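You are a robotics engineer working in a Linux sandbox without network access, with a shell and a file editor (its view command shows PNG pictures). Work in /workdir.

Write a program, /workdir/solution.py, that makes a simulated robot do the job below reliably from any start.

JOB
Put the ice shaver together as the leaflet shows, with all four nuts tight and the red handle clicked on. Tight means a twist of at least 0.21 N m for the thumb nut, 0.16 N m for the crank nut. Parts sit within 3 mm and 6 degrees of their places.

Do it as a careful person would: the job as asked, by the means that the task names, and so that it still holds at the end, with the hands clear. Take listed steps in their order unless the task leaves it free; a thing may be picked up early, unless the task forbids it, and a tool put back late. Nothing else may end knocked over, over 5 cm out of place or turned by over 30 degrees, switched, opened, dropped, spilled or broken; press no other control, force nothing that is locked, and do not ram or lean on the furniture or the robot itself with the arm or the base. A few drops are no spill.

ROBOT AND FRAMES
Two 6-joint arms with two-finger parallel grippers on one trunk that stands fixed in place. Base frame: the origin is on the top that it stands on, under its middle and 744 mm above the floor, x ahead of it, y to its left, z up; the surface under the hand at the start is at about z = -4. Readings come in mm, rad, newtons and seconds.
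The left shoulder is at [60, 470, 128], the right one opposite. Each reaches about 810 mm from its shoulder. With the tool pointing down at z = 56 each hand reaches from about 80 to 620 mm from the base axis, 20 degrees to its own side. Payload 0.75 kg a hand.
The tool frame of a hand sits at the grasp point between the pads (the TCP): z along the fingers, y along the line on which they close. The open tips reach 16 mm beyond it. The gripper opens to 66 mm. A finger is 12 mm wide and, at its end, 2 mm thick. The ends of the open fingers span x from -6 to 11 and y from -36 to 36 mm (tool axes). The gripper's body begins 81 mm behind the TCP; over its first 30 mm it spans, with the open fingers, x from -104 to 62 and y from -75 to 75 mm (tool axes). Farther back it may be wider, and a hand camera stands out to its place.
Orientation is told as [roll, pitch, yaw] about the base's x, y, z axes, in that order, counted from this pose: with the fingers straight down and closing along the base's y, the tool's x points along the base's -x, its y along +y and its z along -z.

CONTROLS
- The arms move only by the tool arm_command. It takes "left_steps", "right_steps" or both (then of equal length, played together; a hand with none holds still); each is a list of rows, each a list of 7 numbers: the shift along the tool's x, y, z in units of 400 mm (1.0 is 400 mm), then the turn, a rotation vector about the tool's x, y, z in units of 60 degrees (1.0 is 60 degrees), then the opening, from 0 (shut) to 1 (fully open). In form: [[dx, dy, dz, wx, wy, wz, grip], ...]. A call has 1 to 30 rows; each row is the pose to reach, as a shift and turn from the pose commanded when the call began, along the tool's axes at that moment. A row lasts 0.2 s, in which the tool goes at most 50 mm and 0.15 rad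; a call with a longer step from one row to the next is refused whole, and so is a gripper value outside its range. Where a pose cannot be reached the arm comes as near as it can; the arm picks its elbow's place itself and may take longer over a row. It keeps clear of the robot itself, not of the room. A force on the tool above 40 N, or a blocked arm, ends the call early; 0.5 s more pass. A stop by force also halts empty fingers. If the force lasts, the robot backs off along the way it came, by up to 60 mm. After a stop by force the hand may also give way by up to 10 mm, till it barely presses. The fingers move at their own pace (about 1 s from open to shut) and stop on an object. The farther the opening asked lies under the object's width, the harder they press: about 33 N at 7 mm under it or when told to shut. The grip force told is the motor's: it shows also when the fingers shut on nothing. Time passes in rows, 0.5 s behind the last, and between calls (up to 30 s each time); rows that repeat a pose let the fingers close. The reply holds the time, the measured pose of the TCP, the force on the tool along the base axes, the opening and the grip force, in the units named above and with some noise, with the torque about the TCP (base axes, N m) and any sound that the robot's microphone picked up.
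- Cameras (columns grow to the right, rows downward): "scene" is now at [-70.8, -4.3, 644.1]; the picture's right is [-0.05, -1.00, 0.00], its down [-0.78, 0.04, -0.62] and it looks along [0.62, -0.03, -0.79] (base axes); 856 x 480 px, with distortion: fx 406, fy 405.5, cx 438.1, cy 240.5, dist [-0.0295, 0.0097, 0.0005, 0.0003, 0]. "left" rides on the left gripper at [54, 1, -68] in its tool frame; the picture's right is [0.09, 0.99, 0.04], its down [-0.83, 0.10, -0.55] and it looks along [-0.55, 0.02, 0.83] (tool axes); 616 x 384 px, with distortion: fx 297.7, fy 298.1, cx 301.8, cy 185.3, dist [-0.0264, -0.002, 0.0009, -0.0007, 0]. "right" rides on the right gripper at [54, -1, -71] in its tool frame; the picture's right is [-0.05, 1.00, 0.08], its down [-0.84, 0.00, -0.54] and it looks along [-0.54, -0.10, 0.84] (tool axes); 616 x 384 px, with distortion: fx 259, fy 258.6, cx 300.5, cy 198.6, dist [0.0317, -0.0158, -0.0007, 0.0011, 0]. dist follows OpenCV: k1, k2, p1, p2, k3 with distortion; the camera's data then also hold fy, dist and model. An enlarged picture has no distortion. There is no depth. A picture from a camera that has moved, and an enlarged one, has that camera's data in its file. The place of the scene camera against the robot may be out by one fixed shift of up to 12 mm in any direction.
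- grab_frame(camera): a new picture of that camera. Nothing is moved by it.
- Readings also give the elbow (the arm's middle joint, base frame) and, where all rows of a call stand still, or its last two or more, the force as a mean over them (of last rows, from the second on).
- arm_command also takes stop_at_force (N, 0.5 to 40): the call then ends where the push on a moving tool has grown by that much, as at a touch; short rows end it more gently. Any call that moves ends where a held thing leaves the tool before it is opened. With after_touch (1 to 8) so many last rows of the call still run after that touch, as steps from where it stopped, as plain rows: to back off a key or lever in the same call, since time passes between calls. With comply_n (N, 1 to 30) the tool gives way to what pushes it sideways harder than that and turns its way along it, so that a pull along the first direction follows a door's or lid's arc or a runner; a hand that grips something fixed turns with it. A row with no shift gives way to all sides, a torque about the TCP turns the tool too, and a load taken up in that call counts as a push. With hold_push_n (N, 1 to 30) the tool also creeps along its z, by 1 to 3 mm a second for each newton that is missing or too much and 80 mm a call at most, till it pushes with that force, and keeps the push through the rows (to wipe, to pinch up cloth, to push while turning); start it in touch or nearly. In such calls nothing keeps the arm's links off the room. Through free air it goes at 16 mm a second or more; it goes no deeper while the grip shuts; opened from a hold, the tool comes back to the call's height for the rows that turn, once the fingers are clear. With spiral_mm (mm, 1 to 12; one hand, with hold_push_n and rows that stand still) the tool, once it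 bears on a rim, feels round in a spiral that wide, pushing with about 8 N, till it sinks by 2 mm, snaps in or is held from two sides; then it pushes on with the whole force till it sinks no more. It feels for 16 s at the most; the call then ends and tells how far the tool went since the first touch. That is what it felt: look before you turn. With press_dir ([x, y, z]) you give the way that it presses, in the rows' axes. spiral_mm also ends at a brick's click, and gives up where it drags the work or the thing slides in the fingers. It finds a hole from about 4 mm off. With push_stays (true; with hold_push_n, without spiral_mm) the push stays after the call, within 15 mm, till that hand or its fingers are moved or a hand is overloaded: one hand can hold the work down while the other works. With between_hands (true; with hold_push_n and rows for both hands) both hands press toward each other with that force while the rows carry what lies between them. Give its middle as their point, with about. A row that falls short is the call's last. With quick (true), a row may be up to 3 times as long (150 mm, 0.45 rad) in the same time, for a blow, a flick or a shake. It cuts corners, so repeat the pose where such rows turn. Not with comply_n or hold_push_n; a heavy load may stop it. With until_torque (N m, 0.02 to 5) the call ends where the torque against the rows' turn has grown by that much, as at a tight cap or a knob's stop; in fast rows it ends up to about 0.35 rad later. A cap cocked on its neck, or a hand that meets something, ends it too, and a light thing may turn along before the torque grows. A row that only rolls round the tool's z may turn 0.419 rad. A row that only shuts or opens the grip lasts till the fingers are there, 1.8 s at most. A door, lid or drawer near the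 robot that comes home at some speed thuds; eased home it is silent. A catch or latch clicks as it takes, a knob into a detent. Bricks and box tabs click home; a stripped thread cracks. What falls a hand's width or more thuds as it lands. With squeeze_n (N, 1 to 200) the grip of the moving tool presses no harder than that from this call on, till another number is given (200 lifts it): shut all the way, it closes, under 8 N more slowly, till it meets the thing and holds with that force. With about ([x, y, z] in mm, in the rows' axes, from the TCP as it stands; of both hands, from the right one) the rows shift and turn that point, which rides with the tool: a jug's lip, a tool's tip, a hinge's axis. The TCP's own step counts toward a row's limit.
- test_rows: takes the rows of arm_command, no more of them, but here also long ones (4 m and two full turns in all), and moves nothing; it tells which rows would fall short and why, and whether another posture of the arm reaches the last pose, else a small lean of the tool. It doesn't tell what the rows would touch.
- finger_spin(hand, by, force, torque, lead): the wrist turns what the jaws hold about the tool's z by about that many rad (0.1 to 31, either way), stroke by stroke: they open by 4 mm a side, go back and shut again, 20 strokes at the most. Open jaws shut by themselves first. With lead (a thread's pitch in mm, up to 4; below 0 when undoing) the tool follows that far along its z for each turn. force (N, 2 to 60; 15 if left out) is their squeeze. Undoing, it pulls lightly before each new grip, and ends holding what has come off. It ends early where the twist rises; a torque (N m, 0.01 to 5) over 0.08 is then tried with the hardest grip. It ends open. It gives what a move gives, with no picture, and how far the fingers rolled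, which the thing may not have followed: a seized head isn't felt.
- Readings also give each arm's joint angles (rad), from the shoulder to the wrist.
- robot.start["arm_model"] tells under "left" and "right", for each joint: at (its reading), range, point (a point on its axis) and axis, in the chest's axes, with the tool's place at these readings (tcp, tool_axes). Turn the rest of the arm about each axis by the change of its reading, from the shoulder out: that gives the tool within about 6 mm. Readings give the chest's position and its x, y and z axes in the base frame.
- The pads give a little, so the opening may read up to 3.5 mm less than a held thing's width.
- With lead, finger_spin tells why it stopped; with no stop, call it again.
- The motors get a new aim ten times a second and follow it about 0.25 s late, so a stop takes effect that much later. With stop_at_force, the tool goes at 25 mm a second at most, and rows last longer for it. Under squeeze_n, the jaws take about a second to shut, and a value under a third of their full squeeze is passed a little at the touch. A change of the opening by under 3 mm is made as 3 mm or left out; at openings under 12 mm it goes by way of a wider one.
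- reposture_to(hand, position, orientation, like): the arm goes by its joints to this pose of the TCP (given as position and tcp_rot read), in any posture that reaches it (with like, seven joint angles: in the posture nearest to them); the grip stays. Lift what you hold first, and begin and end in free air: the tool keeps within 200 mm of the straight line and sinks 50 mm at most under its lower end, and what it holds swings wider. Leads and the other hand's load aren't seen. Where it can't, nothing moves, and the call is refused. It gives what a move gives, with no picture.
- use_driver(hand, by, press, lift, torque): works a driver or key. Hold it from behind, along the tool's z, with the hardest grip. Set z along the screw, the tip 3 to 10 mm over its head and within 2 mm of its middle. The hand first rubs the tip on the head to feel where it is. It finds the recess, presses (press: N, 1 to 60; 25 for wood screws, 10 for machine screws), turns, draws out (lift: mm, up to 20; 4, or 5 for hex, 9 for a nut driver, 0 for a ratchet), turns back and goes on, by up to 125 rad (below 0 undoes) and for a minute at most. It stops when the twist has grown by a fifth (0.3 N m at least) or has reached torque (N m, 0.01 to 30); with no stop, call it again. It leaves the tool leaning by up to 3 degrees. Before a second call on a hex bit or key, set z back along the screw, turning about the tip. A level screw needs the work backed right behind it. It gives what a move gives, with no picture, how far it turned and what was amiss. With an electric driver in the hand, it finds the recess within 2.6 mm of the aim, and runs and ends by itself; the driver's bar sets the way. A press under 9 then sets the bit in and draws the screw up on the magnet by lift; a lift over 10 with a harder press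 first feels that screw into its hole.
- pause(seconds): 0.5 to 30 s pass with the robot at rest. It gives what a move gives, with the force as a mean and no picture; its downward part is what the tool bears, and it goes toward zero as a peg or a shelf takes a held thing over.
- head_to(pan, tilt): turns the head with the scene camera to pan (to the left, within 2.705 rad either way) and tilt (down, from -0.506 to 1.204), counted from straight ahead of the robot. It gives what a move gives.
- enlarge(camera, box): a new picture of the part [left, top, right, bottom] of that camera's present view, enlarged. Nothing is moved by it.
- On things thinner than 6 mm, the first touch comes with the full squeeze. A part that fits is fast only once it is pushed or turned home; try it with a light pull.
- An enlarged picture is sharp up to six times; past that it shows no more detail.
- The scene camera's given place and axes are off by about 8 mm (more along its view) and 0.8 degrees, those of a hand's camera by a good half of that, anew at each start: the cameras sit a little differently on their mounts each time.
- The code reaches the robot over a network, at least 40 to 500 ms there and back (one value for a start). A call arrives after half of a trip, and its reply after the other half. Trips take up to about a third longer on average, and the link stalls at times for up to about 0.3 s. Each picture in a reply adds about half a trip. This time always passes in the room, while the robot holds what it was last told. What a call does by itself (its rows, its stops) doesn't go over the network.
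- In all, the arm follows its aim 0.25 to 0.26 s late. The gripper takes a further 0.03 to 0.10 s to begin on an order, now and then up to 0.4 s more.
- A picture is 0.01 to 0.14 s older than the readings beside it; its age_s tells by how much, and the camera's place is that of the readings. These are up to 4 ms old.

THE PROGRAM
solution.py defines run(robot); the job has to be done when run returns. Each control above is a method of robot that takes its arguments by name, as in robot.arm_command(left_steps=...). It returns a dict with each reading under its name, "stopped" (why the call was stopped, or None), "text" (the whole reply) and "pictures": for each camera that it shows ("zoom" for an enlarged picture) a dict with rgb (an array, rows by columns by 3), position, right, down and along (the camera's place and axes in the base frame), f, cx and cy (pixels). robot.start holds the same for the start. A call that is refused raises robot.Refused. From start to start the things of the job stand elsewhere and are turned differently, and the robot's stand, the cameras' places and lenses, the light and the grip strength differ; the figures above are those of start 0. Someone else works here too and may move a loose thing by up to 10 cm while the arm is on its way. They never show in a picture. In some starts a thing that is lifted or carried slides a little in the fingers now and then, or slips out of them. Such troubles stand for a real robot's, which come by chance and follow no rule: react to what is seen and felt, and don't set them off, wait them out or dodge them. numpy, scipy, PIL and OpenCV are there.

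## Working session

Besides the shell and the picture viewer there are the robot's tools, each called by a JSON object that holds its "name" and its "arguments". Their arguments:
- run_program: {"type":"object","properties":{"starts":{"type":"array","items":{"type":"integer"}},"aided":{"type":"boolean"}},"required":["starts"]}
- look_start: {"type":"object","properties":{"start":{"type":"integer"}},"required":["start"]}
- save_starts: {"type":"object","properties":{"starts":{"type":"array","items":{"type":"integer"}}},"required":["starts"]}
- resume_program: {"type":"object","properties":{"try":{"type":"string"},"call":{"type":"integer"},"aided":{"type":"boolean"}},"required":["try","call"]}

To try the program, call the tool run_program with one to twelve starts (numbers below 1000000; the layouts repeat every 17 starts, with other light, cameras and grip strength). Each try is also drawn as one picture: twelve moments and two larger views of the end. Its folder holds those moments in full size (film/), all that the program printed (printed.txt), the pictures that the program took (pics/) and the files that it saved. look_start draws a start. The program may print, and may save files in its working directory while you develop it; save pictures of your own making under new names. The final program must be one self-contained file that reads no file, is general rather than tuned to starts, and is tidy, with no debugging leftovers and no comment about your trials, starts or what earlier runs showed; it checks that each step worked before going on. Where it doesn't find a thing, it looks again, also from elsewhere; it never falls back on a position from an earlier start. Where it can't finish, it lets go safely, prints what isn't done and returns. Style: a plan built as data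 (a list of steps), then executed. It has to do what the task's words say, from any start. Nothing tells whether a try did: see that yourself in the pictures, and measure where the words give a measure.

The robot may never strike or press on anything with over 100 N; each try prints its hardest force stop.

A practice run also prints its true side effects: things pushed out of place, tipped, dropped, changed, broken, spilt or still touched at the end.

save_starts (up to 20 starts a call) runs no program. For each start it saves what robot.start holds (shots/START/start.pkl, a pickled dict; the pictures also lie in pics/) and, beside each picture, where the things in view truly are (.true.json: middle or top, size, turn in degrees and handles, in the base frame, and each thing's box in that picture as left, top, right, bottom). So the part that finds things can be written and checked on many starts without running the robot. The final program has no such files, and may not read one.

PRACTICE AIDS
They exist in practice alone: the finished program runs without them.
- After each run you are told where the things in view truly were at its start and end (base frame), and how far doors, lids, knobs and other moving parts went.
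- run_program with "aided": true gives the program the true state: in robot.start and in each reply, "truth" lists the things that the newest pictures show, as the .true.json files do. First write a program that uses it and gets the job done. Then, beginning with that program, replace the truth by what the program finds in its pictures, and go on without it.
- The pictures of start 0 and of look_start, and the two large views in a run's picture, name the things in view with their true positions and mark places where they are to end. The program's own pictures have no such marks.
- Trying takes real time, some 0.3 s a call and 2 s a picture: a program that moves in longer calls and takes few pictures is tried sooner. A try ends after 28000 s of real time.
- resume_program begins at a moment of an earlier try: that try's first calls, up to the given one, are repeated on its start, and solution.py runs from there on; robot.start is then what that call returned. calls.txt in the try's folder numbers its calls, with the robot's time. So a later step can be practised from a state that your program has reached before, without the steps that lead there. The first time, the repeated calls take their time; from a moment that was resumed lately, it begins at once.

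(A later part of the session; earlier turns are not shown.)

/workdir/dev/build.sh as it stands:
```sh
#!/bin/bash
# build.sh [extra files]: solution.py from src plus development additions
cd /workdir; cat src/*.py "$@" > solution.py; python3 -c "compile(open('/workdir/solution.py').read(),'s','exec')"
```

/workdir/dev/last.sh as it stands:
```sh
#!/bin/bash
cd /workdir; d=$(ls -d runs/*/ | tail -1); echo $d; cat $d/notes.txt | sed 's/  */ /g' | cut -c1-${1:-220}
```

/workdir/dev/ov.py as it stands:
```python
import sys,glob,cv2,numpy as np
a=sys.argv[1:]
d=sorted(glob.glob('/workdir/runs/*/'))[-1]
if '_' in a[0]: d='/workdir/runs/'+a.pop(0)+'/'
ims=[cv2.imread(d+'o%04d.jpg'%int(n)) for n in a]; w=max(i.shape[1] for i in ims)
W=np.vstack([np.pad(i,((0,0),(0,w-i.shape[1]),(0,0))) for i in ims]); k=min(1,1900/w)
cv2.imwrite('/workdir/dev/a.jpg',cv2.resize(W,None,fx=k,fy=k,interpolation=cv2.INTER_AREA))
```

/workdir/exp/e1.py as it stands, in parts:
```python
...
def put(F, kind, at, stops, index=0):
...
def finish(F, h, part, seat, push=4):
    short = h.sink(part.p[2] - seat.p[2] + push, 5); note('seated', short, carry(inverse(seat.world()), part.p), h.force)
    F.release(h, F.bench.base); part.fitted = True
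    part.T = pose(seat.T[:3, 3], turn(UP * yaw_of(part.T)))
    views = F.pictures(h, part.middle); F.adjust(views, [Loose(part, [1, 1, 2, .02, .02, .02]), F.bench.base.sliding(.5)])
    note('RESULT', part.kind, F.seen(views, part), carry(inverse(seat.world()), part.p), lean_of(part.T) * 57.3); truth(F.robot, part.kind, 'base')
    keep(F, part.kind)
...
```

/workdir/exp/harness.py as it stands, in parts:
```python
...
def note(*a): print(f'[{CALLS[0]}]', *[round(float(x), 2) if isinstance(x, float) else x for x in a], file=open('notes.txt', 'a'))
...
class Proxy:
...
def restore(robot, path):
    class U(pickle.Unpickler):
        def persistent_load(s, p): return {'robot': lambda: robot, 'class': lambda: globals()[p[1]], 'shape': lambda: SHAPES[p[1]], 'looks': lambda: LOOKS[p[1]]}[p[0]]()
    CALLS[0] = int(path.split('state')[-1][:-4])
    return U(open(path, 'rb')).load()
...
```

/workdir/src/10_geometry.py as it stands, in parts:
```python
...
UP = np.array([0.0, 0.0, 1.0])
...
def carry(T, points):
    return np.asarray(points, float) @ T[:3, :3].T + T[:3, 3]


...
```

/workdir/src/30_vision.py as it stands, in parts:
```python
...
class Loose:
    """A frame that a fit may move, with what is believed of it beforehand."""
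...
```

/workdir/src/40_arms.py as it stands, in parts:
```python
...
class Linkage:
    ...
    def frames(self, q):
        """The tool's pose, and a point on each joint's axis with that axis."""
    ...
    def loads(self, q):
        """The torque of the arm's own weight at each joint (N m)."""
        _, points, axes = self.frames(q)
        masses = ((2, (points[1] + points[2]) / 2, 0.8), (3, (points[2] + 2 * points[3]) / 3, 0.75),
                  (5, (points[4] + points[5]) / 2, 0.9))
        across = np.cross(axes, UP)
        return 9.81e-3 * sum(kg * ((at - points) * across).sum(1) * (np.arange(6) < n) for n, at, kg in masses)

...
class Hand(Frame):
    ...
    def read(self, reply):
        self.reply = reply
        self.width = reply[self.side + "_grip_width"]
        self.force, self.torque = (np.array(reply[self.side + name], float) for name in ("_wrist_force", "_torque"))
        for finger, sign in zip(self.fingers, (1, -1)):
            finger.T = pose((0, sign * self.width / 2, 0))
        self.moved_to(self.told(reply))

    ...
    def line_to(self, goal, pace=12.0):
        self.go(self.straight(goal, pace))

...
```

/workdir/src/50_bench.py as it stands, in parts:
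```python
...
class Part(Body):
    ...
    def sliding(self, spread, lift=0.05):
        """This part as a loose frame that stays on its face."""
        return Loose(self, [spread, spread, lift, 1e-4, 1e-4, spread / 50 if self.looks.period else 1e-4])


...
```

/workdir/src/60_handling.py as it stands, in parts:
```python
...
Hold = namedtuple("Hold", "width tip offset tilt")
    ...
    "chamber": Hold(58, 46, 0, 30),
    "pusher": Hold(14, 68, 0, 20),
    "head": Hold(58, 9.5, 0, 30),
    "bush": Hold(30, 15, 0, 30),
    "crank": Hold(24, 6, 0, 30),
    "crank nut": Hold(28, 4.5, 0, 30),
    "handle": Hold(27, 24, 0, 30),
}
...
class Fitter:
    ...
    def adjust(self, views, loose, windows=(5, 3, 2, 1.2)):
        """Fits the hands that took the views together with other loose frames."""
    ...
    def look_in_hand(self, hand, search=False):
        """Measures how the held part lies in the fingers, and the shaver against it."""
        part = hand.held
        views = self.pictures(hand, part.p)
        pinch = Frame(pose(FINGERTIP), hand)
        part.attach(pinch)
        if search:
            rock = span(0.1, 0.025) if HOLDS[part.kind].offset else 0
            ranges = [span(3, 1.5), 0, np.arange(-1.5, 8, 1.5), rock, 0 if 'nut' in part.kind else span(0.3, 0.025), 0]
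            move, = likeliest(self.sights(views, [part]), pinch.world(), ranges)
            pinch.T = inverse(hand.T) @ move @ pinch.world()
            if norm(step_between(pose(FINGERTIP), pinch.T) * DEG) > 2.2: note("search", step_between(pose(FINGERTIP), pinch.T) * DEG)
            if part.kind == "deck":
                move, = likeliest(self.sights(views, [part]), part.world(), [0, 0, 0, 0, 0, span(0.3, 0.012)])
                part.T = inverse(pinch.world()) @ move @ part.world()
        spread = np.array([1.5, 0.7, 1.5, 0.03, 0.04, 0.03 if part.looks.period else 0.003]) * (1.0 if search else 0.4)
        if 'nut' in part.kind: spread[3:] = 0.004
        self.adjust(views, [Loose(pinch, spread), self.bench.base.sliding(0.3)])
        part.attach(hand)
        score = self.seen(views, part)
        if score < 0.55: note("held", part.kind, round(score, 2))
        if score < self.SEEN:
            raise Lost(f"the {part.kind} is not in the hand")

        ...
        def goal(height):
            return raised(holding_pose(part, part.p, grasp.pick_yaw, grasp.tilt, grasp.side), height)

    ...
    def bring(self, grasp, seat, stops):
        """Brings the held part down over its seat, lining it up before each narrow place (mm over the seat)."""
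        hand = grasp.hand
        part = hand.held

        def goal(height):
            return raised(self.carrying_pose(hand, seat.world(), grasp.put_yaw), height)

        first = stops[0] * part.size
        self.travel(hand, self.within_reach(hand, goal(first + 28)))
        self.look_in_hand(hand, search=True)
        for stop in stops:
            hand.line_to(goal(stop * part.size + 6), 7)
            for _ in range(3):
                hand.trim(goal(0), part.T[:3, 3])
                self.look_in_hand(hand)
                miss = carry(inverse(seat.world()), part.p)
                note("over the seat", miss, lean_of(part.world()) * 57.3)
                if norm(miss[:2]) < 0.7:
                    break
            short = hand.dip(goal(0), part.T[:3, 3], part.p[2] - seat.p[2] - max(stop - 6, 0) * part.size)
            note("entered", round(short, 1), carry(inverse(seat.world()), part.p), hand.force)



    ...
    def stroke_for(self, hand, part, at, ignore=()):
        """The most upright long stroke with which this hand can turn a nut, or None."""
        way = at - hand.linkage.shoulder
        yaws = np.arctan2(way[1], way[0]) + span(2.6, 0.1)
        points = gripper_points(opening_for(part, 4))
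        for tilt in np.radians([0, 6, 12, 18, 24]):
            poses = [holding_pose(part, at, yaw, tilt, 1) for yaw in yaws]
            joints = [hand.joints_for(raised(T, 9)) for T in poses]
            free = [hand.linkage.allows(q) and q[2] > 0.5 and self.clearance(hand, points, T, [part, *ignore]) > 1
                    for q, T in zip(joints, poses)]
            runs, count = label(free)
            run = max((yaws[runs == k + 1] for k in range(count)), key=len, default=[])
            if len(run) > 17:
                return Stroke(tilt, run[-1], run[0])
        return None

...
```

```bash
cd /workdir && python3 - <<'E'
p='src/60_handling.py'; s=open(p).read()
for a,b in (('Hold(14, 68, 0, 20)','Hold(14, 68, 0, 40)'),('Hold(58, 9.5, 0, 30)','Hold(58, 9.5, 0, 40)'),('Hold(30, 15, 0, 30)','Hold(30, 16, 0, 40)'),('Hold(24, 6, 0, 30)','Hold(24, 6, 0, 40)'),('"crank nut": Hold(28, 4.5, 0, 30)','"crank nut": Hold(28, 4.5, 0, 40)'),('Hold(27, 24, 0, 30)','Hold(27, 24, 0, 40)'),('[0, 6, 12, 18, 24]','np.arange(0, 43, 6)')):
    assert a in s; s=s.replace(a,b)
s=s.replace('''        for stop in stops:
            hand.line_to(goal(stop''','''        for stop in stops:
            if part.kind in ("bush", "crank", "crank nut"):
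                ref = [p for p in self.bench.parts if p.kind == ("head" if (part.kind, stop) == ("bush", 13) else "pusher")][0]
                seat.T[:2, 3] = carry(ref.T, UP * (90 if ref.kind == "pusher" else 20))[:2]
            hand.line_to(goal(stop''')
s=s.replace('''self.adjust(views, [Loose(pinch, spread), self.bench.base.sliding(0.3)])''','''self.adjust(views, [Loose(pinch, spread), self.bench.base.sliding(0.3)] + [Loose(p, [.5, .5, .3, .005, .005, 1e-4]) for p in self.bench.parts if p.kind == "pusher" and p.fitted])''')
open(p,'w').write(s)
E
cat > exp/r.py <<'E'
def run(robot):
    robot = Proxy(robot); F = restore(robot,'/workdir/runs/030_start16/state1066.pkl'); B=F.bench
    try:
        finish(F,*put(F,'bush',(0,0,171.5),(55,26,13)),4)
        finish(F,*put(F,'crank',(0,0,197),(29,18)),3)
    except Exception as e: note(traceback.format_exc()[-600:])
E
dev/build.sh exp/harness.py exp/e1.py exp/r.py
```

```text
(no output)
```

{"name": "resume_program", "arguments": {"try": "030_start16", "call": 1066, "aided": true}}

```text
start 16: the program ran to its end; ended at 1410 s after 84 calls; force stops 0; side effects: none; picture: runs/031_start16/film.png
truly, at the start (base frame, mm): shaver base middle [384.0, -79.0, 55.0], turned -104.0 degrees; steel ice cup middle [309.0, 69.0, 31.0], turned -121.0 degrees; shaver leg middle [470.0, 309.0, 45.0], turned -155.0 degrees; shaver leg middle [424.0, 298.0, 45.0], turned -117.0 degrees; shaver leg middle [368.0, 272.0, 45.0], turned -110.0 degrees; shaver deck middle [436.0, 174.0, 18.0], turned 93.0 degrees; grating disc middle [457.0, -280.0, 13.0], turned -127.0 degrees; ice chamber middle [461.0, -383.0, 36.0], turned -100.0 degrees; spiked pusher middle [461.0, -450.0, 64.0], turned 128.0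 degrees; chamber head middle [385.0, -363.0, 16.0], turned -113.0 degrees; brass bush middle [392.0, -276.0, 16.0], turned -91.0 degrees; crank arm middle [327.0, -303.0, 26.0], turned -89.0 degrees; thumb nut middle [281.0, 274.0, 12.0], turned -50.0 degrees; thumb nut middle [284.0, 215.0, 12.0], turned 155.0 degrees; thumb nut middle [333.0, -381.0, 12.0], turned 33.0 degrees; crank nut middle [308.0, 140.0, 12.0], turned 139.0 degrees
truly, at the end (base frame, mm): shaver base middle [384.0, -79.0, 55.0], turned -104.0 degrees; steel ice cup middle [385.0, -77.0, 39.0], turned -138.0 degrees; shaver leg middle [333.0, -133.0, 53.0], turned 100.0 degrees; shaver leg middle [364.0, -8.0, 53.0], turned 124.0 degrees; shaver leg middle [456.0, -97.0, 53.0], turned 129.0 degrees; shaver deck middle [379.0, -62.0, 106.0], turned 16.0 degrees; grating disc middle [384.0, -79.0, 109.0], turned -127.0 degrees; ice chamber middle [384.0, -79.0, 136.0], turned 5.0 degrees; spiked pusher middle [386.0, -78.0, 166.0], turned -171.0 degrees; chamber head middle [385.0, -79.0, 171.0], turned -84.0 degrees; brass bush middle [386.0, -78.0, 188.0], turned -77.0 degrees; crank arm middle [378.0, -113.0, 213.0], turned -103.0 degrees; thumb nut middle [363.0, -8.0, 108.0], turned 45.0 degrees; thumb nut middle [456.0, -96.0, 108.0], turned -73.0 degrees; thumb nut middle [333.0, -132.0, 108.0], turned 27.0 degrees; crank nut middle [309.0, 140.0, 12.0], turned 139.0 degrees
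```

```bash
cd /workdir && dev/last.sh 260
```

```text
runs/031_start16/
[1066] choose right bush 9.2 [20. 30. 45.]
[1076] at grasp -0.2 [-0.1 0.97 0.19 -0.15 0.17 -0.29]
[1077] gripped 29.1 30.0 24.2
[1080] fit right[-0.1 0.2 0.3 0. -0. 0.1] pinch[-0.2 -0. -0.4 0. -1.1 0. ] base[ 0.2 0.1 0. -0. -0. -0.2] pusher[0. 0. 0. 0. 0. 0.]
[1089] over the seat [-0.08 -0.27 57.96] 0.2
[1090] entered -0.5 [-0.67 -0.79 48.51] [-1.2 -1.3 1.3]
[1094] over the seat [ 0.2 0.41 29.46] 0.7
[1095] entered -2.5 [ 0.31 0.37 17.54] [-3.6 -6.4 -2. ]
[1102] over the seat [ 0.44 -0.28 14.45] 0.93
[1103] entered 3.0 [-0.17 0.76 10.05] [-5.6 -7.9 2.7]
[1104] seated 11.72 [-3.34 2.21 7.66] [ 1. 0.4 16.3]
[1110] fit right[ 0.3 0.5 0.1 0. -0.1 -0.1] left[-0. -0.1 0.1 -0. -0. 0. ] bush[-0. 0.7 -2.7 -0.4 4.7 0. ] base[-0. 0. 0. -0. -0. 0.]
[1110] RESULT bush 0.38 [-0.6 -0.34 -2.73] 4.67
[1110] truth [('r base', 384.0, -79.0, -104.0, 0, [-3.0, 114.0]), ('s bush', 385.0, -78.0, -76.0, 5, [175.0, 201.0])]
[1110] === STATE bush t 1376.1 cpu 4
[1110] choose right crank 2.9 [20. 44.3 30. ]
[1120] at grasp 0.3 [-0.5 0.56 -0.09 -0.07 -0.21 0.01]
[1121] gripped 22.6 24.0 24.1
[1124] search [ 3. 0. -1.5 0. -12.89 -0. ]
[1124] fit right[ 0.1 -0.1 -0.2 0. -0.1 -0.1] pinch[ 0.6 -0.1 0.4 1.9 11.5 4.7] base[ 0.2 0. 0. -0. 0. -0.3] pusher[0. 0. 0. 0. 0. 0.]
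[1129] fit right[-0.1 0.4 -0. 0.2 -0.2 0. ] left[ 0. 0.1 -0. -0.1 0. 0. ] pinch[ 0.2 -0.2 0. 1. 1.3 0.9] base[-0.5 0.5 0. -0. -0. -0.1] pusher[0.1 0.4 0.6 0.1 0.6 0. ]
[1137] over the seat [ 0.69 -0.08 33.15] 1.37
[1138] entered -2.6 [ 0.48 0.09 20.36] [-2.6 -3.8 -0.9]
[1142] over the seat [-0.52 0.01 21.59] 0.54
[1143] entered -1.8 [-0.25 0.88 10.2 ] [-2.3 -3.3 -0.7]
[1144] seated 8.81 [-0.54 0.93 5.71] [5.4 7.7 7.8]
[1150] fit right[ 0.3 0.8 0.2 0.1 -0.2 -0.1] left[ 0.1 -0.1 -0. 0. -0. -0. ] crank[-0.3 0.6 6.6 0.2 3.2 1.4] base[ 0.1 -0.1 -0. -0. -0. 0.3]
[1150] RESULT crank 0.65 [-0.26 0.59 6.61] 3.23
[1150] truth [('r base', 384.0, -79.0, -104.0, 0, [-3.0, 114.0]), ('nk arm', 378.0, -113.0, -103.0, 2, [197.0, 229.0])]
[1150] === STATE crank t 1409.4 cpu 7
```

```bash
cd /workdir && python3 dev/ov.py 1102 1110 1150; grep -E '^11(0[0-9]) ' runs/031_start16/moves.txt | sed 's/  */ /g' | cut -c1-250
```

```text
1103 right 3 daim [ 0.1 26.4 -0.2 -1.8 4.1 -0.9] dq [-0.9 9.5 -0.9 -1.4 -1.3 -0.4] lag [ 0.9 16.2 0.9 0.7 2.5 2.7] F [-5.6 -7.9 2.7] [-0.1 0. -0.03] 29.1 t 1372.1
1104 right 3 daim [ -0.4 0.8 54.8 -3.9 -52.8 5. ] dq [ -0. -7.6 24.6 -1.1 -42.1 2.2] lag [ 0.5 24.6 31. -2.1 -8.3 5.5] F [ 1. 0.4 16.3] [-0.16 0.22 0.05] 29.1 t 1373.2
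1105 right 1 daim [ -0.4 -22.6 -29. 1.7 6.6 -4.4] dq [ 0.6 -0.2 -0. -0.5 0.2 -1.1] lag [-0.5 2.2 2. 0.1 -1.9 2.2] F [-2.7 -3.1 0.9] [-0.02 -0.14 0.01] 29.1 t 1374.0
1106 right 1 daim [0. 0. 0. 0. 0. 0.] dq [-0.1 0.1 -0.3 2.5 -0. 0.8] lag [-0.5 2.1 2.3 -2.4 -1.8 1.4] F [-2. -2.3 -1.6] [ 0.02 -0.04 -0.01] 38.1 t 1375.0
1107 right 3 daim [ 5.3 14.8 -125.5 6.4 113.6 -12.1] dq [ 0.9 3.8 -109.2 3.6 107.9 -10. ] lag [ 3.9 13.1 -14.1 0.4 3.8 -0.7] F [ -7.2 -10. -5. ] [ 0.03 -0.08 -0.03] 38.1 t 1376.1
```

View /workdir/dev/a.jpg

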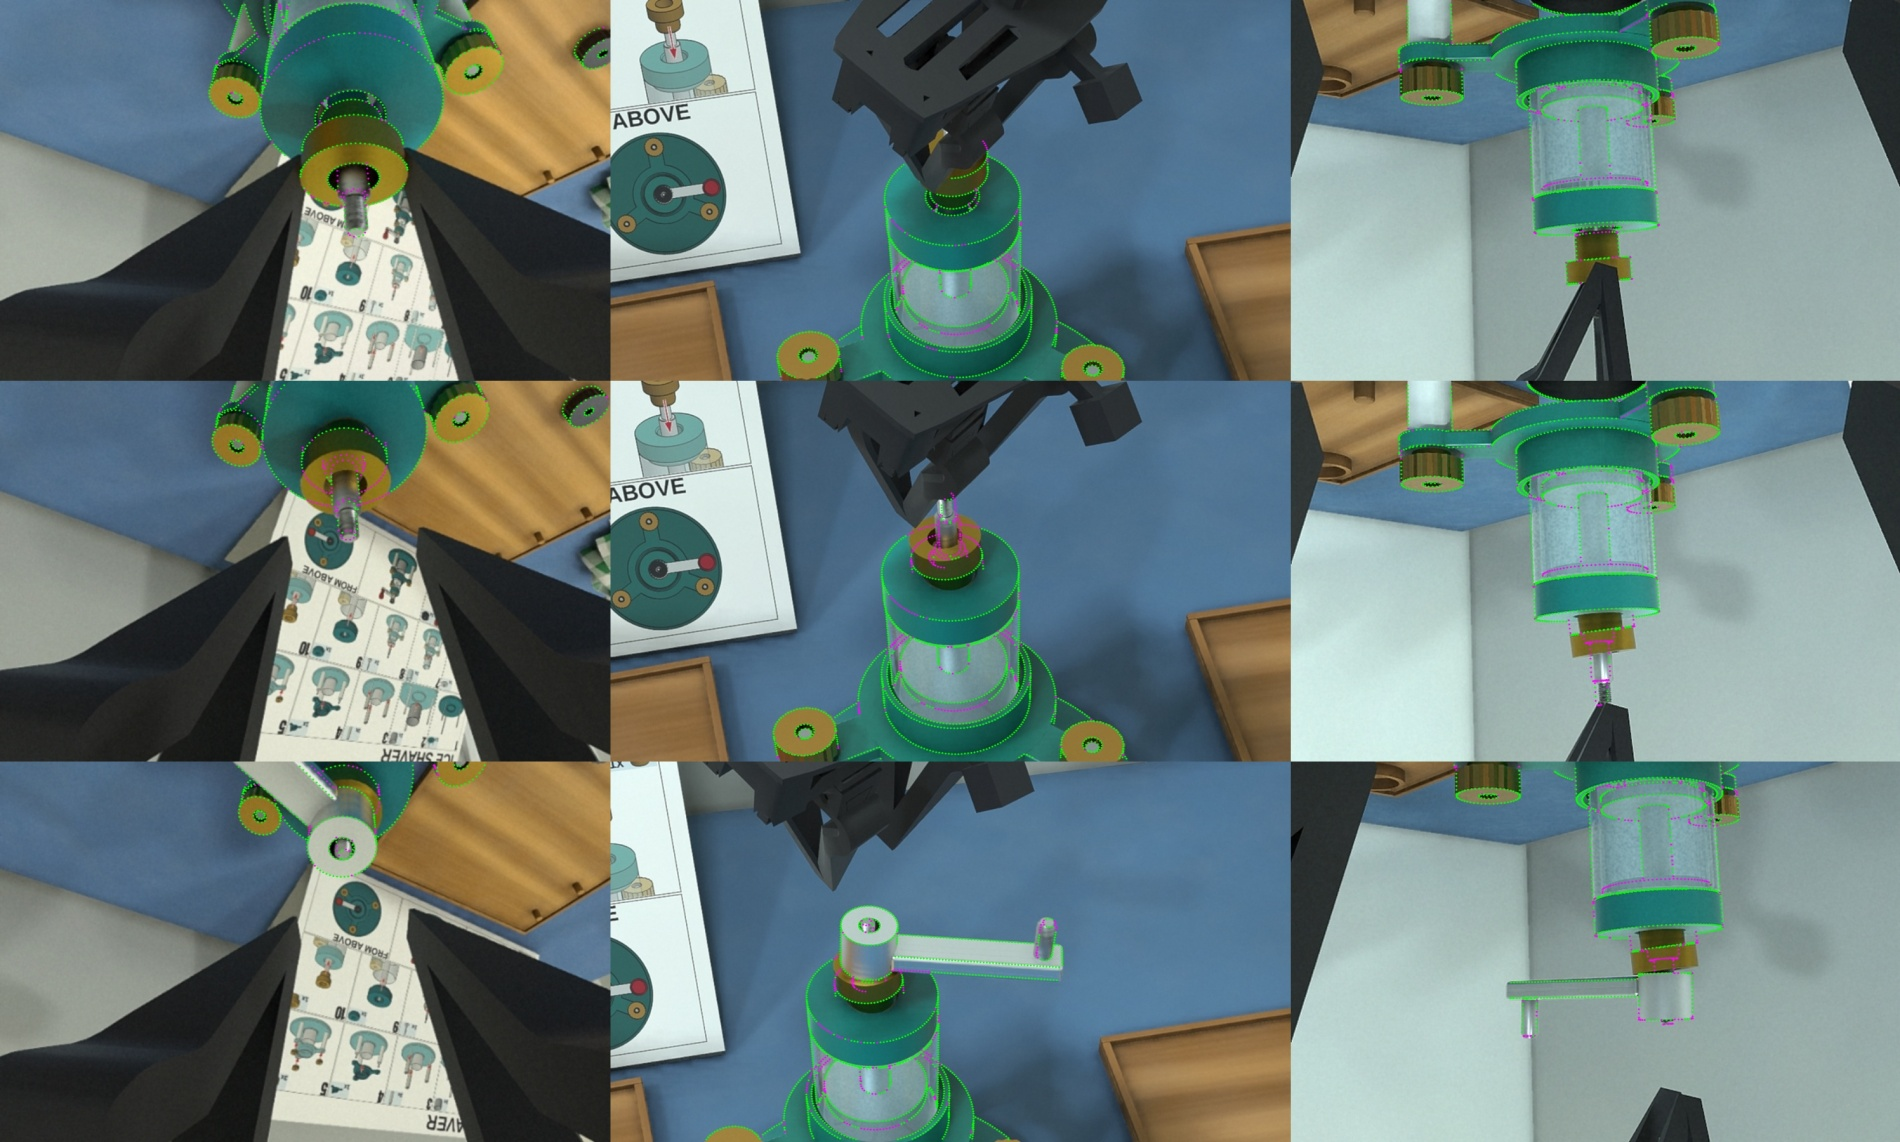

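```bash
cd /workdir && cat > dev/stiff.py <<'E'
exec(open('/workdir/dev/tools.py').read()); exec(open('/workdir/exp/harness.py').read())
import re
rows=[]
for prev,run in (('028_start16/state561','029_start16'),('029_start16/state981','030_start16'),('030_start16/state1066','031_start16')):
    F=restore(None,f'/workdir/runs/{prev}.pkl'); q={h.side:h.q.copy() for h in F.hands}; L={h.side:h.linkage for h in F.hands}
    for l in open(f'runs/{run}/moves.txt'):
        side=l.split()[1]; a=[np.array(x.split(),float) for x in re.findall(r'\[([^\]]*)\]',l)]
        q[side]=q[side]+a[1]/1000
        T,P,A=L[side].frames(q[side]); tau=-(np.cross(A,T[:3,3]-P)@a[3]/1000+A@a[4])
        if side=='right': rows.append(np.r_[a[2],tau,L[side].loads(q[side])])
R=np.array(rows); print(len(R))
for j in range(6):
    x,y=R[:,6+j],R[:,j]; c=np.polyfit(x,y,1); c2=np.polyfit(y,x,1); print(j,c,1/c2[0],'res',np.std(y-np.polyval(c,x)).round(2),'tau pct',np.percentile(x,[1,10,50,90,99]))
E
python3 dev/stiff.py
```

```text
333
0 [ 5.42 -1.3 ] 14.621853156588259 res 3.04 tau pct [-0.84 -0.47  0.05  0.66  1.17]
1 [ 0.3  -2.19] 134.49145373328398 res 12.09 tau pct [-7.68 -2.28 -0.13  1.52  5.36]
2 [1.91 5.25] 5.619771430181271 res 8.53 tau pct [-7.52 -4.18 -1.13  4.23  4.99]
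3 [ 0.97 -0.42] 459.49059436806755 res 3.23 tau pct [-0.36 -0.17  0.03  0.21  0.38]
4 [-0.13 -3.12] -53.64056982853194 res 6.47 tau pct [-3.89 -3.6  -0.47  3.45  4.24]
5 [51.73  1.46] 84.272821149747 res 4.2 tau pct [-0.13 -0.09  0.06  0.15  0.4 ]
```

```bash
cd /workdir && cat > dev/stiff.py <<'E'
exec(open('/workdir/dev/tools.py').read()); exec(open('/workdir/exp/harness.py').read())
import re
rows=[]
for prev,run in (('028_start16/state561','029_start16'),('029_start16/state981','030_start16'),('030_start16/state1066','031_start16')):
    F=restore(None,f'/workdir/runs/{prev}.pkl'); q={h.side:h.q.copy() for h in F.hands}; L={h.side:h.linkage for h in F.hands}
    for l in open(f'runs/{run}/moves.txt'):
        side=l.split()[1]; a=[np.array(x.split(),float) for x in re.findall(r'\[([^\]]*)\]',l)]
        q[side]=q[side]+a[1]/1000
        T,P,A=L[side].frames(q[side]); JT=np.c_[np.cross(A,T[:3,3]-P)/1000,A]
        if side=='right': rows.append((JT,a[2]/1000,np.r_[a[3],a[4]],L[side].loads(q[side])))
for ell in (0.001,.03,.1,.2,.3,1):
  for lam in (1e-4,.01,.03,.06):
    X=[];Y=[]
    for JT,lag,w,g in rows:
        S=np.diag([1,1,1,ell,ell,ell]); M=JT@S; Pm=S@np.linalg.solve(M.T@M+lam**2*np.eye(6),M.T)
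        X.append(-np.c_[Pm*lag,(Pm*g)[:,1:3]][:3]); Y.append(w[:3])
    X=np.vstack(X);Y=np.concatenate(Y); k=np.linalg.lstsq(X,Y,rcond=None)[0]; print(ell,lam,k,np.std(Y-X@k).round(2),np.std(Y).round(2))
E
python3 dev/stiff.py
```

```text
0.001 0.0001 [  32.13  110.82   62.62   22.28 -164.32   -8.37    0.11    0.01] 5.1 7.7
0.001 0.01 [  66.85  186.32  505.32  101.11  453.02 1095.45   -0.06   -0.4 ] 5.04 7.7
0.001 0.03 [  67.22  187.72  513.24  101.62  457.5  9766.77   -0.06   -0.4 ] 5.04 7.7
0.001 0.06 [   68.09   193.2    530.38   101.84   472.91 39185.56    -0.06    -0.41] 5.06 7.7
0.03 0.0001 [  31.29  101.92   57.62   18.69 -156.34   -8.37    0.11    0.02] 5.14 7.7
0.03 0.01 [ 38.02 168.65  66.48 247.77 -76.83 -11.23   0.1   -0.11] 5.44 7.7
0.03 0.03 [ 56.84 205.2  297.88  91.41 447.49  14.92  -0.07  -0.35] 5.14 7.7
0.03 0.06 [ 65.26 200.28 458.87  94.74 476.72  53.42  -0.06  -0.4 ] 5.08 7.7
0.1 0.0001 [  31.29  101.91   57.61   18.69 -156.33   -8.37    0.11    0.02] 5.14 7.7
0.1 0.01 [  32.22  112.33   64.88   21.53 -166.49   -8.05    0.11    0.01] 5.08 7.7
0.1 0.03 [  37.82  166.12   74.9   196.12 -113.68  -11.73    0.11   -0.09] 5.4 7.7
0.1 0.06 [ 50.56 214.99 156.75 103.09 308.04   1.46  -0.03  -0.33] 5.52 7.7
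0.2 0.0001 [  31.29  101.91   57.61   18.69 -156.33   -8.37    0.11    0.02] 5.14 7.7
0.2 0.01 [  31.58  105.89   61.78   18.27 -161.2    -7.86    0.11    0.02] 5.09 7.7
0.2 0.03 [  34.14  132.18   79.65   28.19 -179.98   -7.75    0.13   -0.01] 5.07 7.7
0.2 0.06 [ 40.41 182.16  96.61 170.8  -98.58  -9.52   0.11  -0.13] 5.51 7.7
0.3 0.0001 [  31.29  101.91   57.61   18.69 -156.33   -8.37    0.11    0.02] 5.14 7.7
0.3 0.01 [  31.45  104.63   61.08   17.85 -160.03   -7.85    0.11    0.02] 5.1 7.7
0.3 0.03 [  33.09  123.72   78.58   18.01 -178.5    -6.6     0.12    0.  ] 5.01 7.7
0.3 0.06 [  38.22  165.77  103.32   43.07 -170.24   -7.66    0.14   -0.07] 5.29 7.7
1 0.0001 [  31.29  101.91   57.61   18.69 -156.33   -8.37    0.11    0.02] 5.14 7.7
1 0.01 [  31.36  103.71   60.55   17.59 -159.15   -7.86    0.11    0.02] 5.1 7.7
1 0.03 [  32.25  116.97   77.01   13.19 -174.67   -5.82    0.12    0.01] 4.98 7.7
1 0.06 [  35.62  150.18  106.91   10.93 -191.64   -4.77    0.14   -0.03] 5.08 7.7
```

```bash
cd /workdir && cat >> dev/stiff.py <<'E'
print('---')
for JT,lag,w,g in rows:
    if w[2]>7: print('F',w[:3],'lag',(lag*1000)[[1,2,4]],'tau_z',-(JT[:,2]*w[2])[[1,2,4]],'tau',-(JT@w)[[1,2,4]],'stic',2+1.3*g[1])
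E
python3 dev/stiff.py | sed -n '/---/,$p' | cut -c1-160
```

```text
---
F [12.8 11.3  7.3] lag [-39.6  50.4 -21.9] tau_z [3.65 2.01 0.05] tau [1.18 3.08 3.4 ] stic 12.708615989207656
F [ 6.9 11.2  9.5] lag [  4.   11.8 -14.9] tau_z [5.31 2.94 0.09] tau [4.99 4.92 2.37] stic 13.947144248240294
F [ 4.1  5.4 13.3] lag [ 14.4  18.  -13.4] tau_z [6.87 4.08 0.11] tau [6.53 5.24 1.08] stic 12.871010029151691
F [ 2.8  4.3 11.6] lag [11.  14.2 -6.8] tau_z [5.96 3.95 0.47] tau [5.54 4.81 1.24] stic 12.119467302259824
F [ 4.7  5.7 10.4] lag [18.9 12.6  2.1] tau_z [5.35 3.87 0.76] tau [4.62 5.15 1.89] stic 11.468846824296506
F [ 1.6  2.1 12.2] lag [17.  20.5 -7.7] tau_z [6.26 4.51 0.85] tau [5.8  4.75 1.04] stic 11.506382766989478
F [ 1.   0.4 16.3] lag [24.6 31.  -8.3] tau_z [8.42 6.12 1.23] tau [8.08 6.04 1.14] stic 11.47724267124106
F [5.4 7.7 7.8] lag [ 1.  15.9 -4. ] tau_z [4.04 2.88 0.54] tau [2.84 4.18 2.04] stic 11.657225714501365
```

```bash
cd /workdir && grep -E '^10(3[6-9]|4[0-9]|5[0-9]) ' runs/030_start16/moves.txt | sed 's/  */ /g' | cut -c1-170; grep -E '^7(2[89]|3[0-9]) ' runs/029_start16/moves.txt | sed 's/  */ /g' | cut -c1-170
```

```text
1037 right 9 daim [ 9.4 -168.9 -559.6 29.3 747.4 -46.6] dq [ 12.4 -189.6 -554.8 30.9 745.7 -48.2] lag [ -3.1 3.3 -15.4 -1.7 10.8 1.5] F [-5.6 -3.6 -6.4] [ 0.08 -0.03 0.02
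1038 right 12 daim [ 556.2 603.5 -721.1 -19.6 128.5 45.7] dq [ 557.7 600.4 -733.5 -21.3 142. 42.2] lag [-4.6 6.4 -3. 0. -2.7 4.9] F [ -6.4 -10.9 -7.5] [0.11 0. 0.04] 57.0
1042 right 4 daim [-10.2 -43.3 125.2 8.2 -94.6 -11.6] dq [ -8. -13.1 101.8 7.6 -86.3 -1.6] lag [ -6.8 -26.1 23.9 1.1 -13.9 -5. ] F [ 8.1 11.4 3.7] [-0.08 0.04 -0.08] 57.0
1043 right 2 daim [ 6.8 26.1 -23.9 -9.7 22.9 7.1] dq [ 0.2 -0.6 1.2 -6.5 7.1 1.2] lag [-0.2 0.6 -1.2 -2.2 1.8 0.9] F [-3.7 -4.1 -3.5] [ 0.12 -0.01 0. ] 57.0 t 1326.7
1047 right 4 daim [-0.3 28.2 -1.1 1.7 7.2 -1. ] dq [-1.2 22. -0.5 0.2 11.3 -0.4] lag [ 1.2 5.5 0.5 -2.2 -4.4 2. ] F [ -6.9 -10. -5.9] [ 0.08 -0.02 0.02] 57.0 t 1328.7
1048 right 6 daim [ -9.4 -63.8 228.5 9.6 -222.4 11.8] dq [ -1.5 -37. 215.6 3.3 -221.2 12.1] lag [ -6.7 -21.3 13.5 4.1 -5.6 1.7] F [ 7.7 10.2 1.4] [-0.1 0.01 -0.04] 57.0 t
1049 right 2 daim [ 6.7 21.3 -13.5 -9.8 10.6 -3.5] dq [-0.1 0.3 -0.2 -7.7 7.5 -0.2] lag [ 0.1 -0.3 0.2 2. -2.6 -1.7] F [-6.2 -7.2 -4.2] [ 0.11 -0.04 0.01] 57.0 t 1331.4
1050 right 2 daim [-0.1 0.3 -0.2 2.3 -1.9 0.3] dq [-0. 0.5 -0.7 0. 0.2 -0.1] lag [ 0. -0.5 0.7 4.3 -4.7 -1.3] F [-6.5 -9.3 -4. ] [ 0.09 -0.04 0.06] 57.0 t 1332.4
1051 right 2 daim [-0. 0.5 -0.7 0.1 0.9 -0.2] dq [-0.4 4. -0.9 6.4 -1.9 -4.7] lag [ 0.4 -4. 0.9 -2. -1.9 3.2] F [-3.4 -4.5 -2.7] [-0.06 0.1 0.04] 57.0 t 1333.3
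1055 right 2 daim [-0.2 3.8 0.3 -3.3 0.7 4.8] dq [-0.2 -0.2 -0.4 -2.9 -2.1 0.4] lag [ 0.2 0.2 0.4 -2.6 1.1 8.6] F [-2.6 -4.8 -2.7] [ 0.12 -0.03 0.06] 57.0 t 1335.0
1059 right 3 daim [ 0.1 23.2 -0.4 0.8 2.6 -0.9] dq [-0.6 8.1 1.8 0.7 0.3 -0.3] lag [ 0.6 14.8 -1.8 -2.9 2.1 8.3] F [-4.4 -6. 0.2] [0.02 0.05 0. ] 56.7 t 1336.9
728 right 4 daim [ 1. -26.4 123.6 -10. -103.2 -11.9] dq [ 3.6 -34.9 143.5 -6.3 -114.5 0.7] lag [ 1.2 -12.1 -0.3 -4.8 0.2 -7.6] F [10.1 16.8 1.6] [-0.06 0.1 -0.08] 26.7 t 
729 right 2 daim [-1.2 12.1 0.3 -6.7 -6.3 6.6] dq [ -0.2 0. 8.1 -11.6 -13.8 -1.2] lag [ 0.2 -0. -8.1 0.1 7.7 0.3] F [ 8.1 12.6 2.7] [-0.12 -0.01 0.05] 26.7 t 947.1
733 right 2 daim [-0.6 2.7 4.2 3.3 -9.8 -5.6] dq [ 0.1 -2.9 4.8 5. -9.8 -2.9] lag [-0.1 2.9 -4.8 -1.1 4.3 -2. ] F [ 0. -0.1 -0.8] [ 0.02 -0.09 -0.1 ] 26.7 t 948.9
734 right 2 daim [ 0.1 -2.9 4.8 -2.2 -2.5 -0.3] dq [-0.5 -0.3 2. 1.2 -3.3 -0.5] lag [ 0.5 0.3 -2. -4.4 5.2 -1.8] F [ 1.4 2. -0.4] [ 0.01 -0.14 -0.1 ] 26.7 t 949.8
735 right 2 daim [-0.5 -0.3 2. 1.4 -1.8 -0.6] dq [-0.2 0.1 2.4 -0.3 1.9 -2.4] lag [ 0.2 -0.1 -2.4 -2.7 1.5 -0. ] F [ 0.3 0.3 -1.4] [ 0.04 -0.1 -0.12] 26.7 t 950.9
739 right 3 daim [ 0.2 24.7 2.4 0.4 -1.2 0.6] dq [-0.6 -1.6 3.9 0.4 -6.6 0.9] lag [ 0.6 25.8 -3.9 -1.6 5.6 -1.4] F [-5. -7.1 5.2] [-0.03 -0.05 0.02] 26.7 t 952.8
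```

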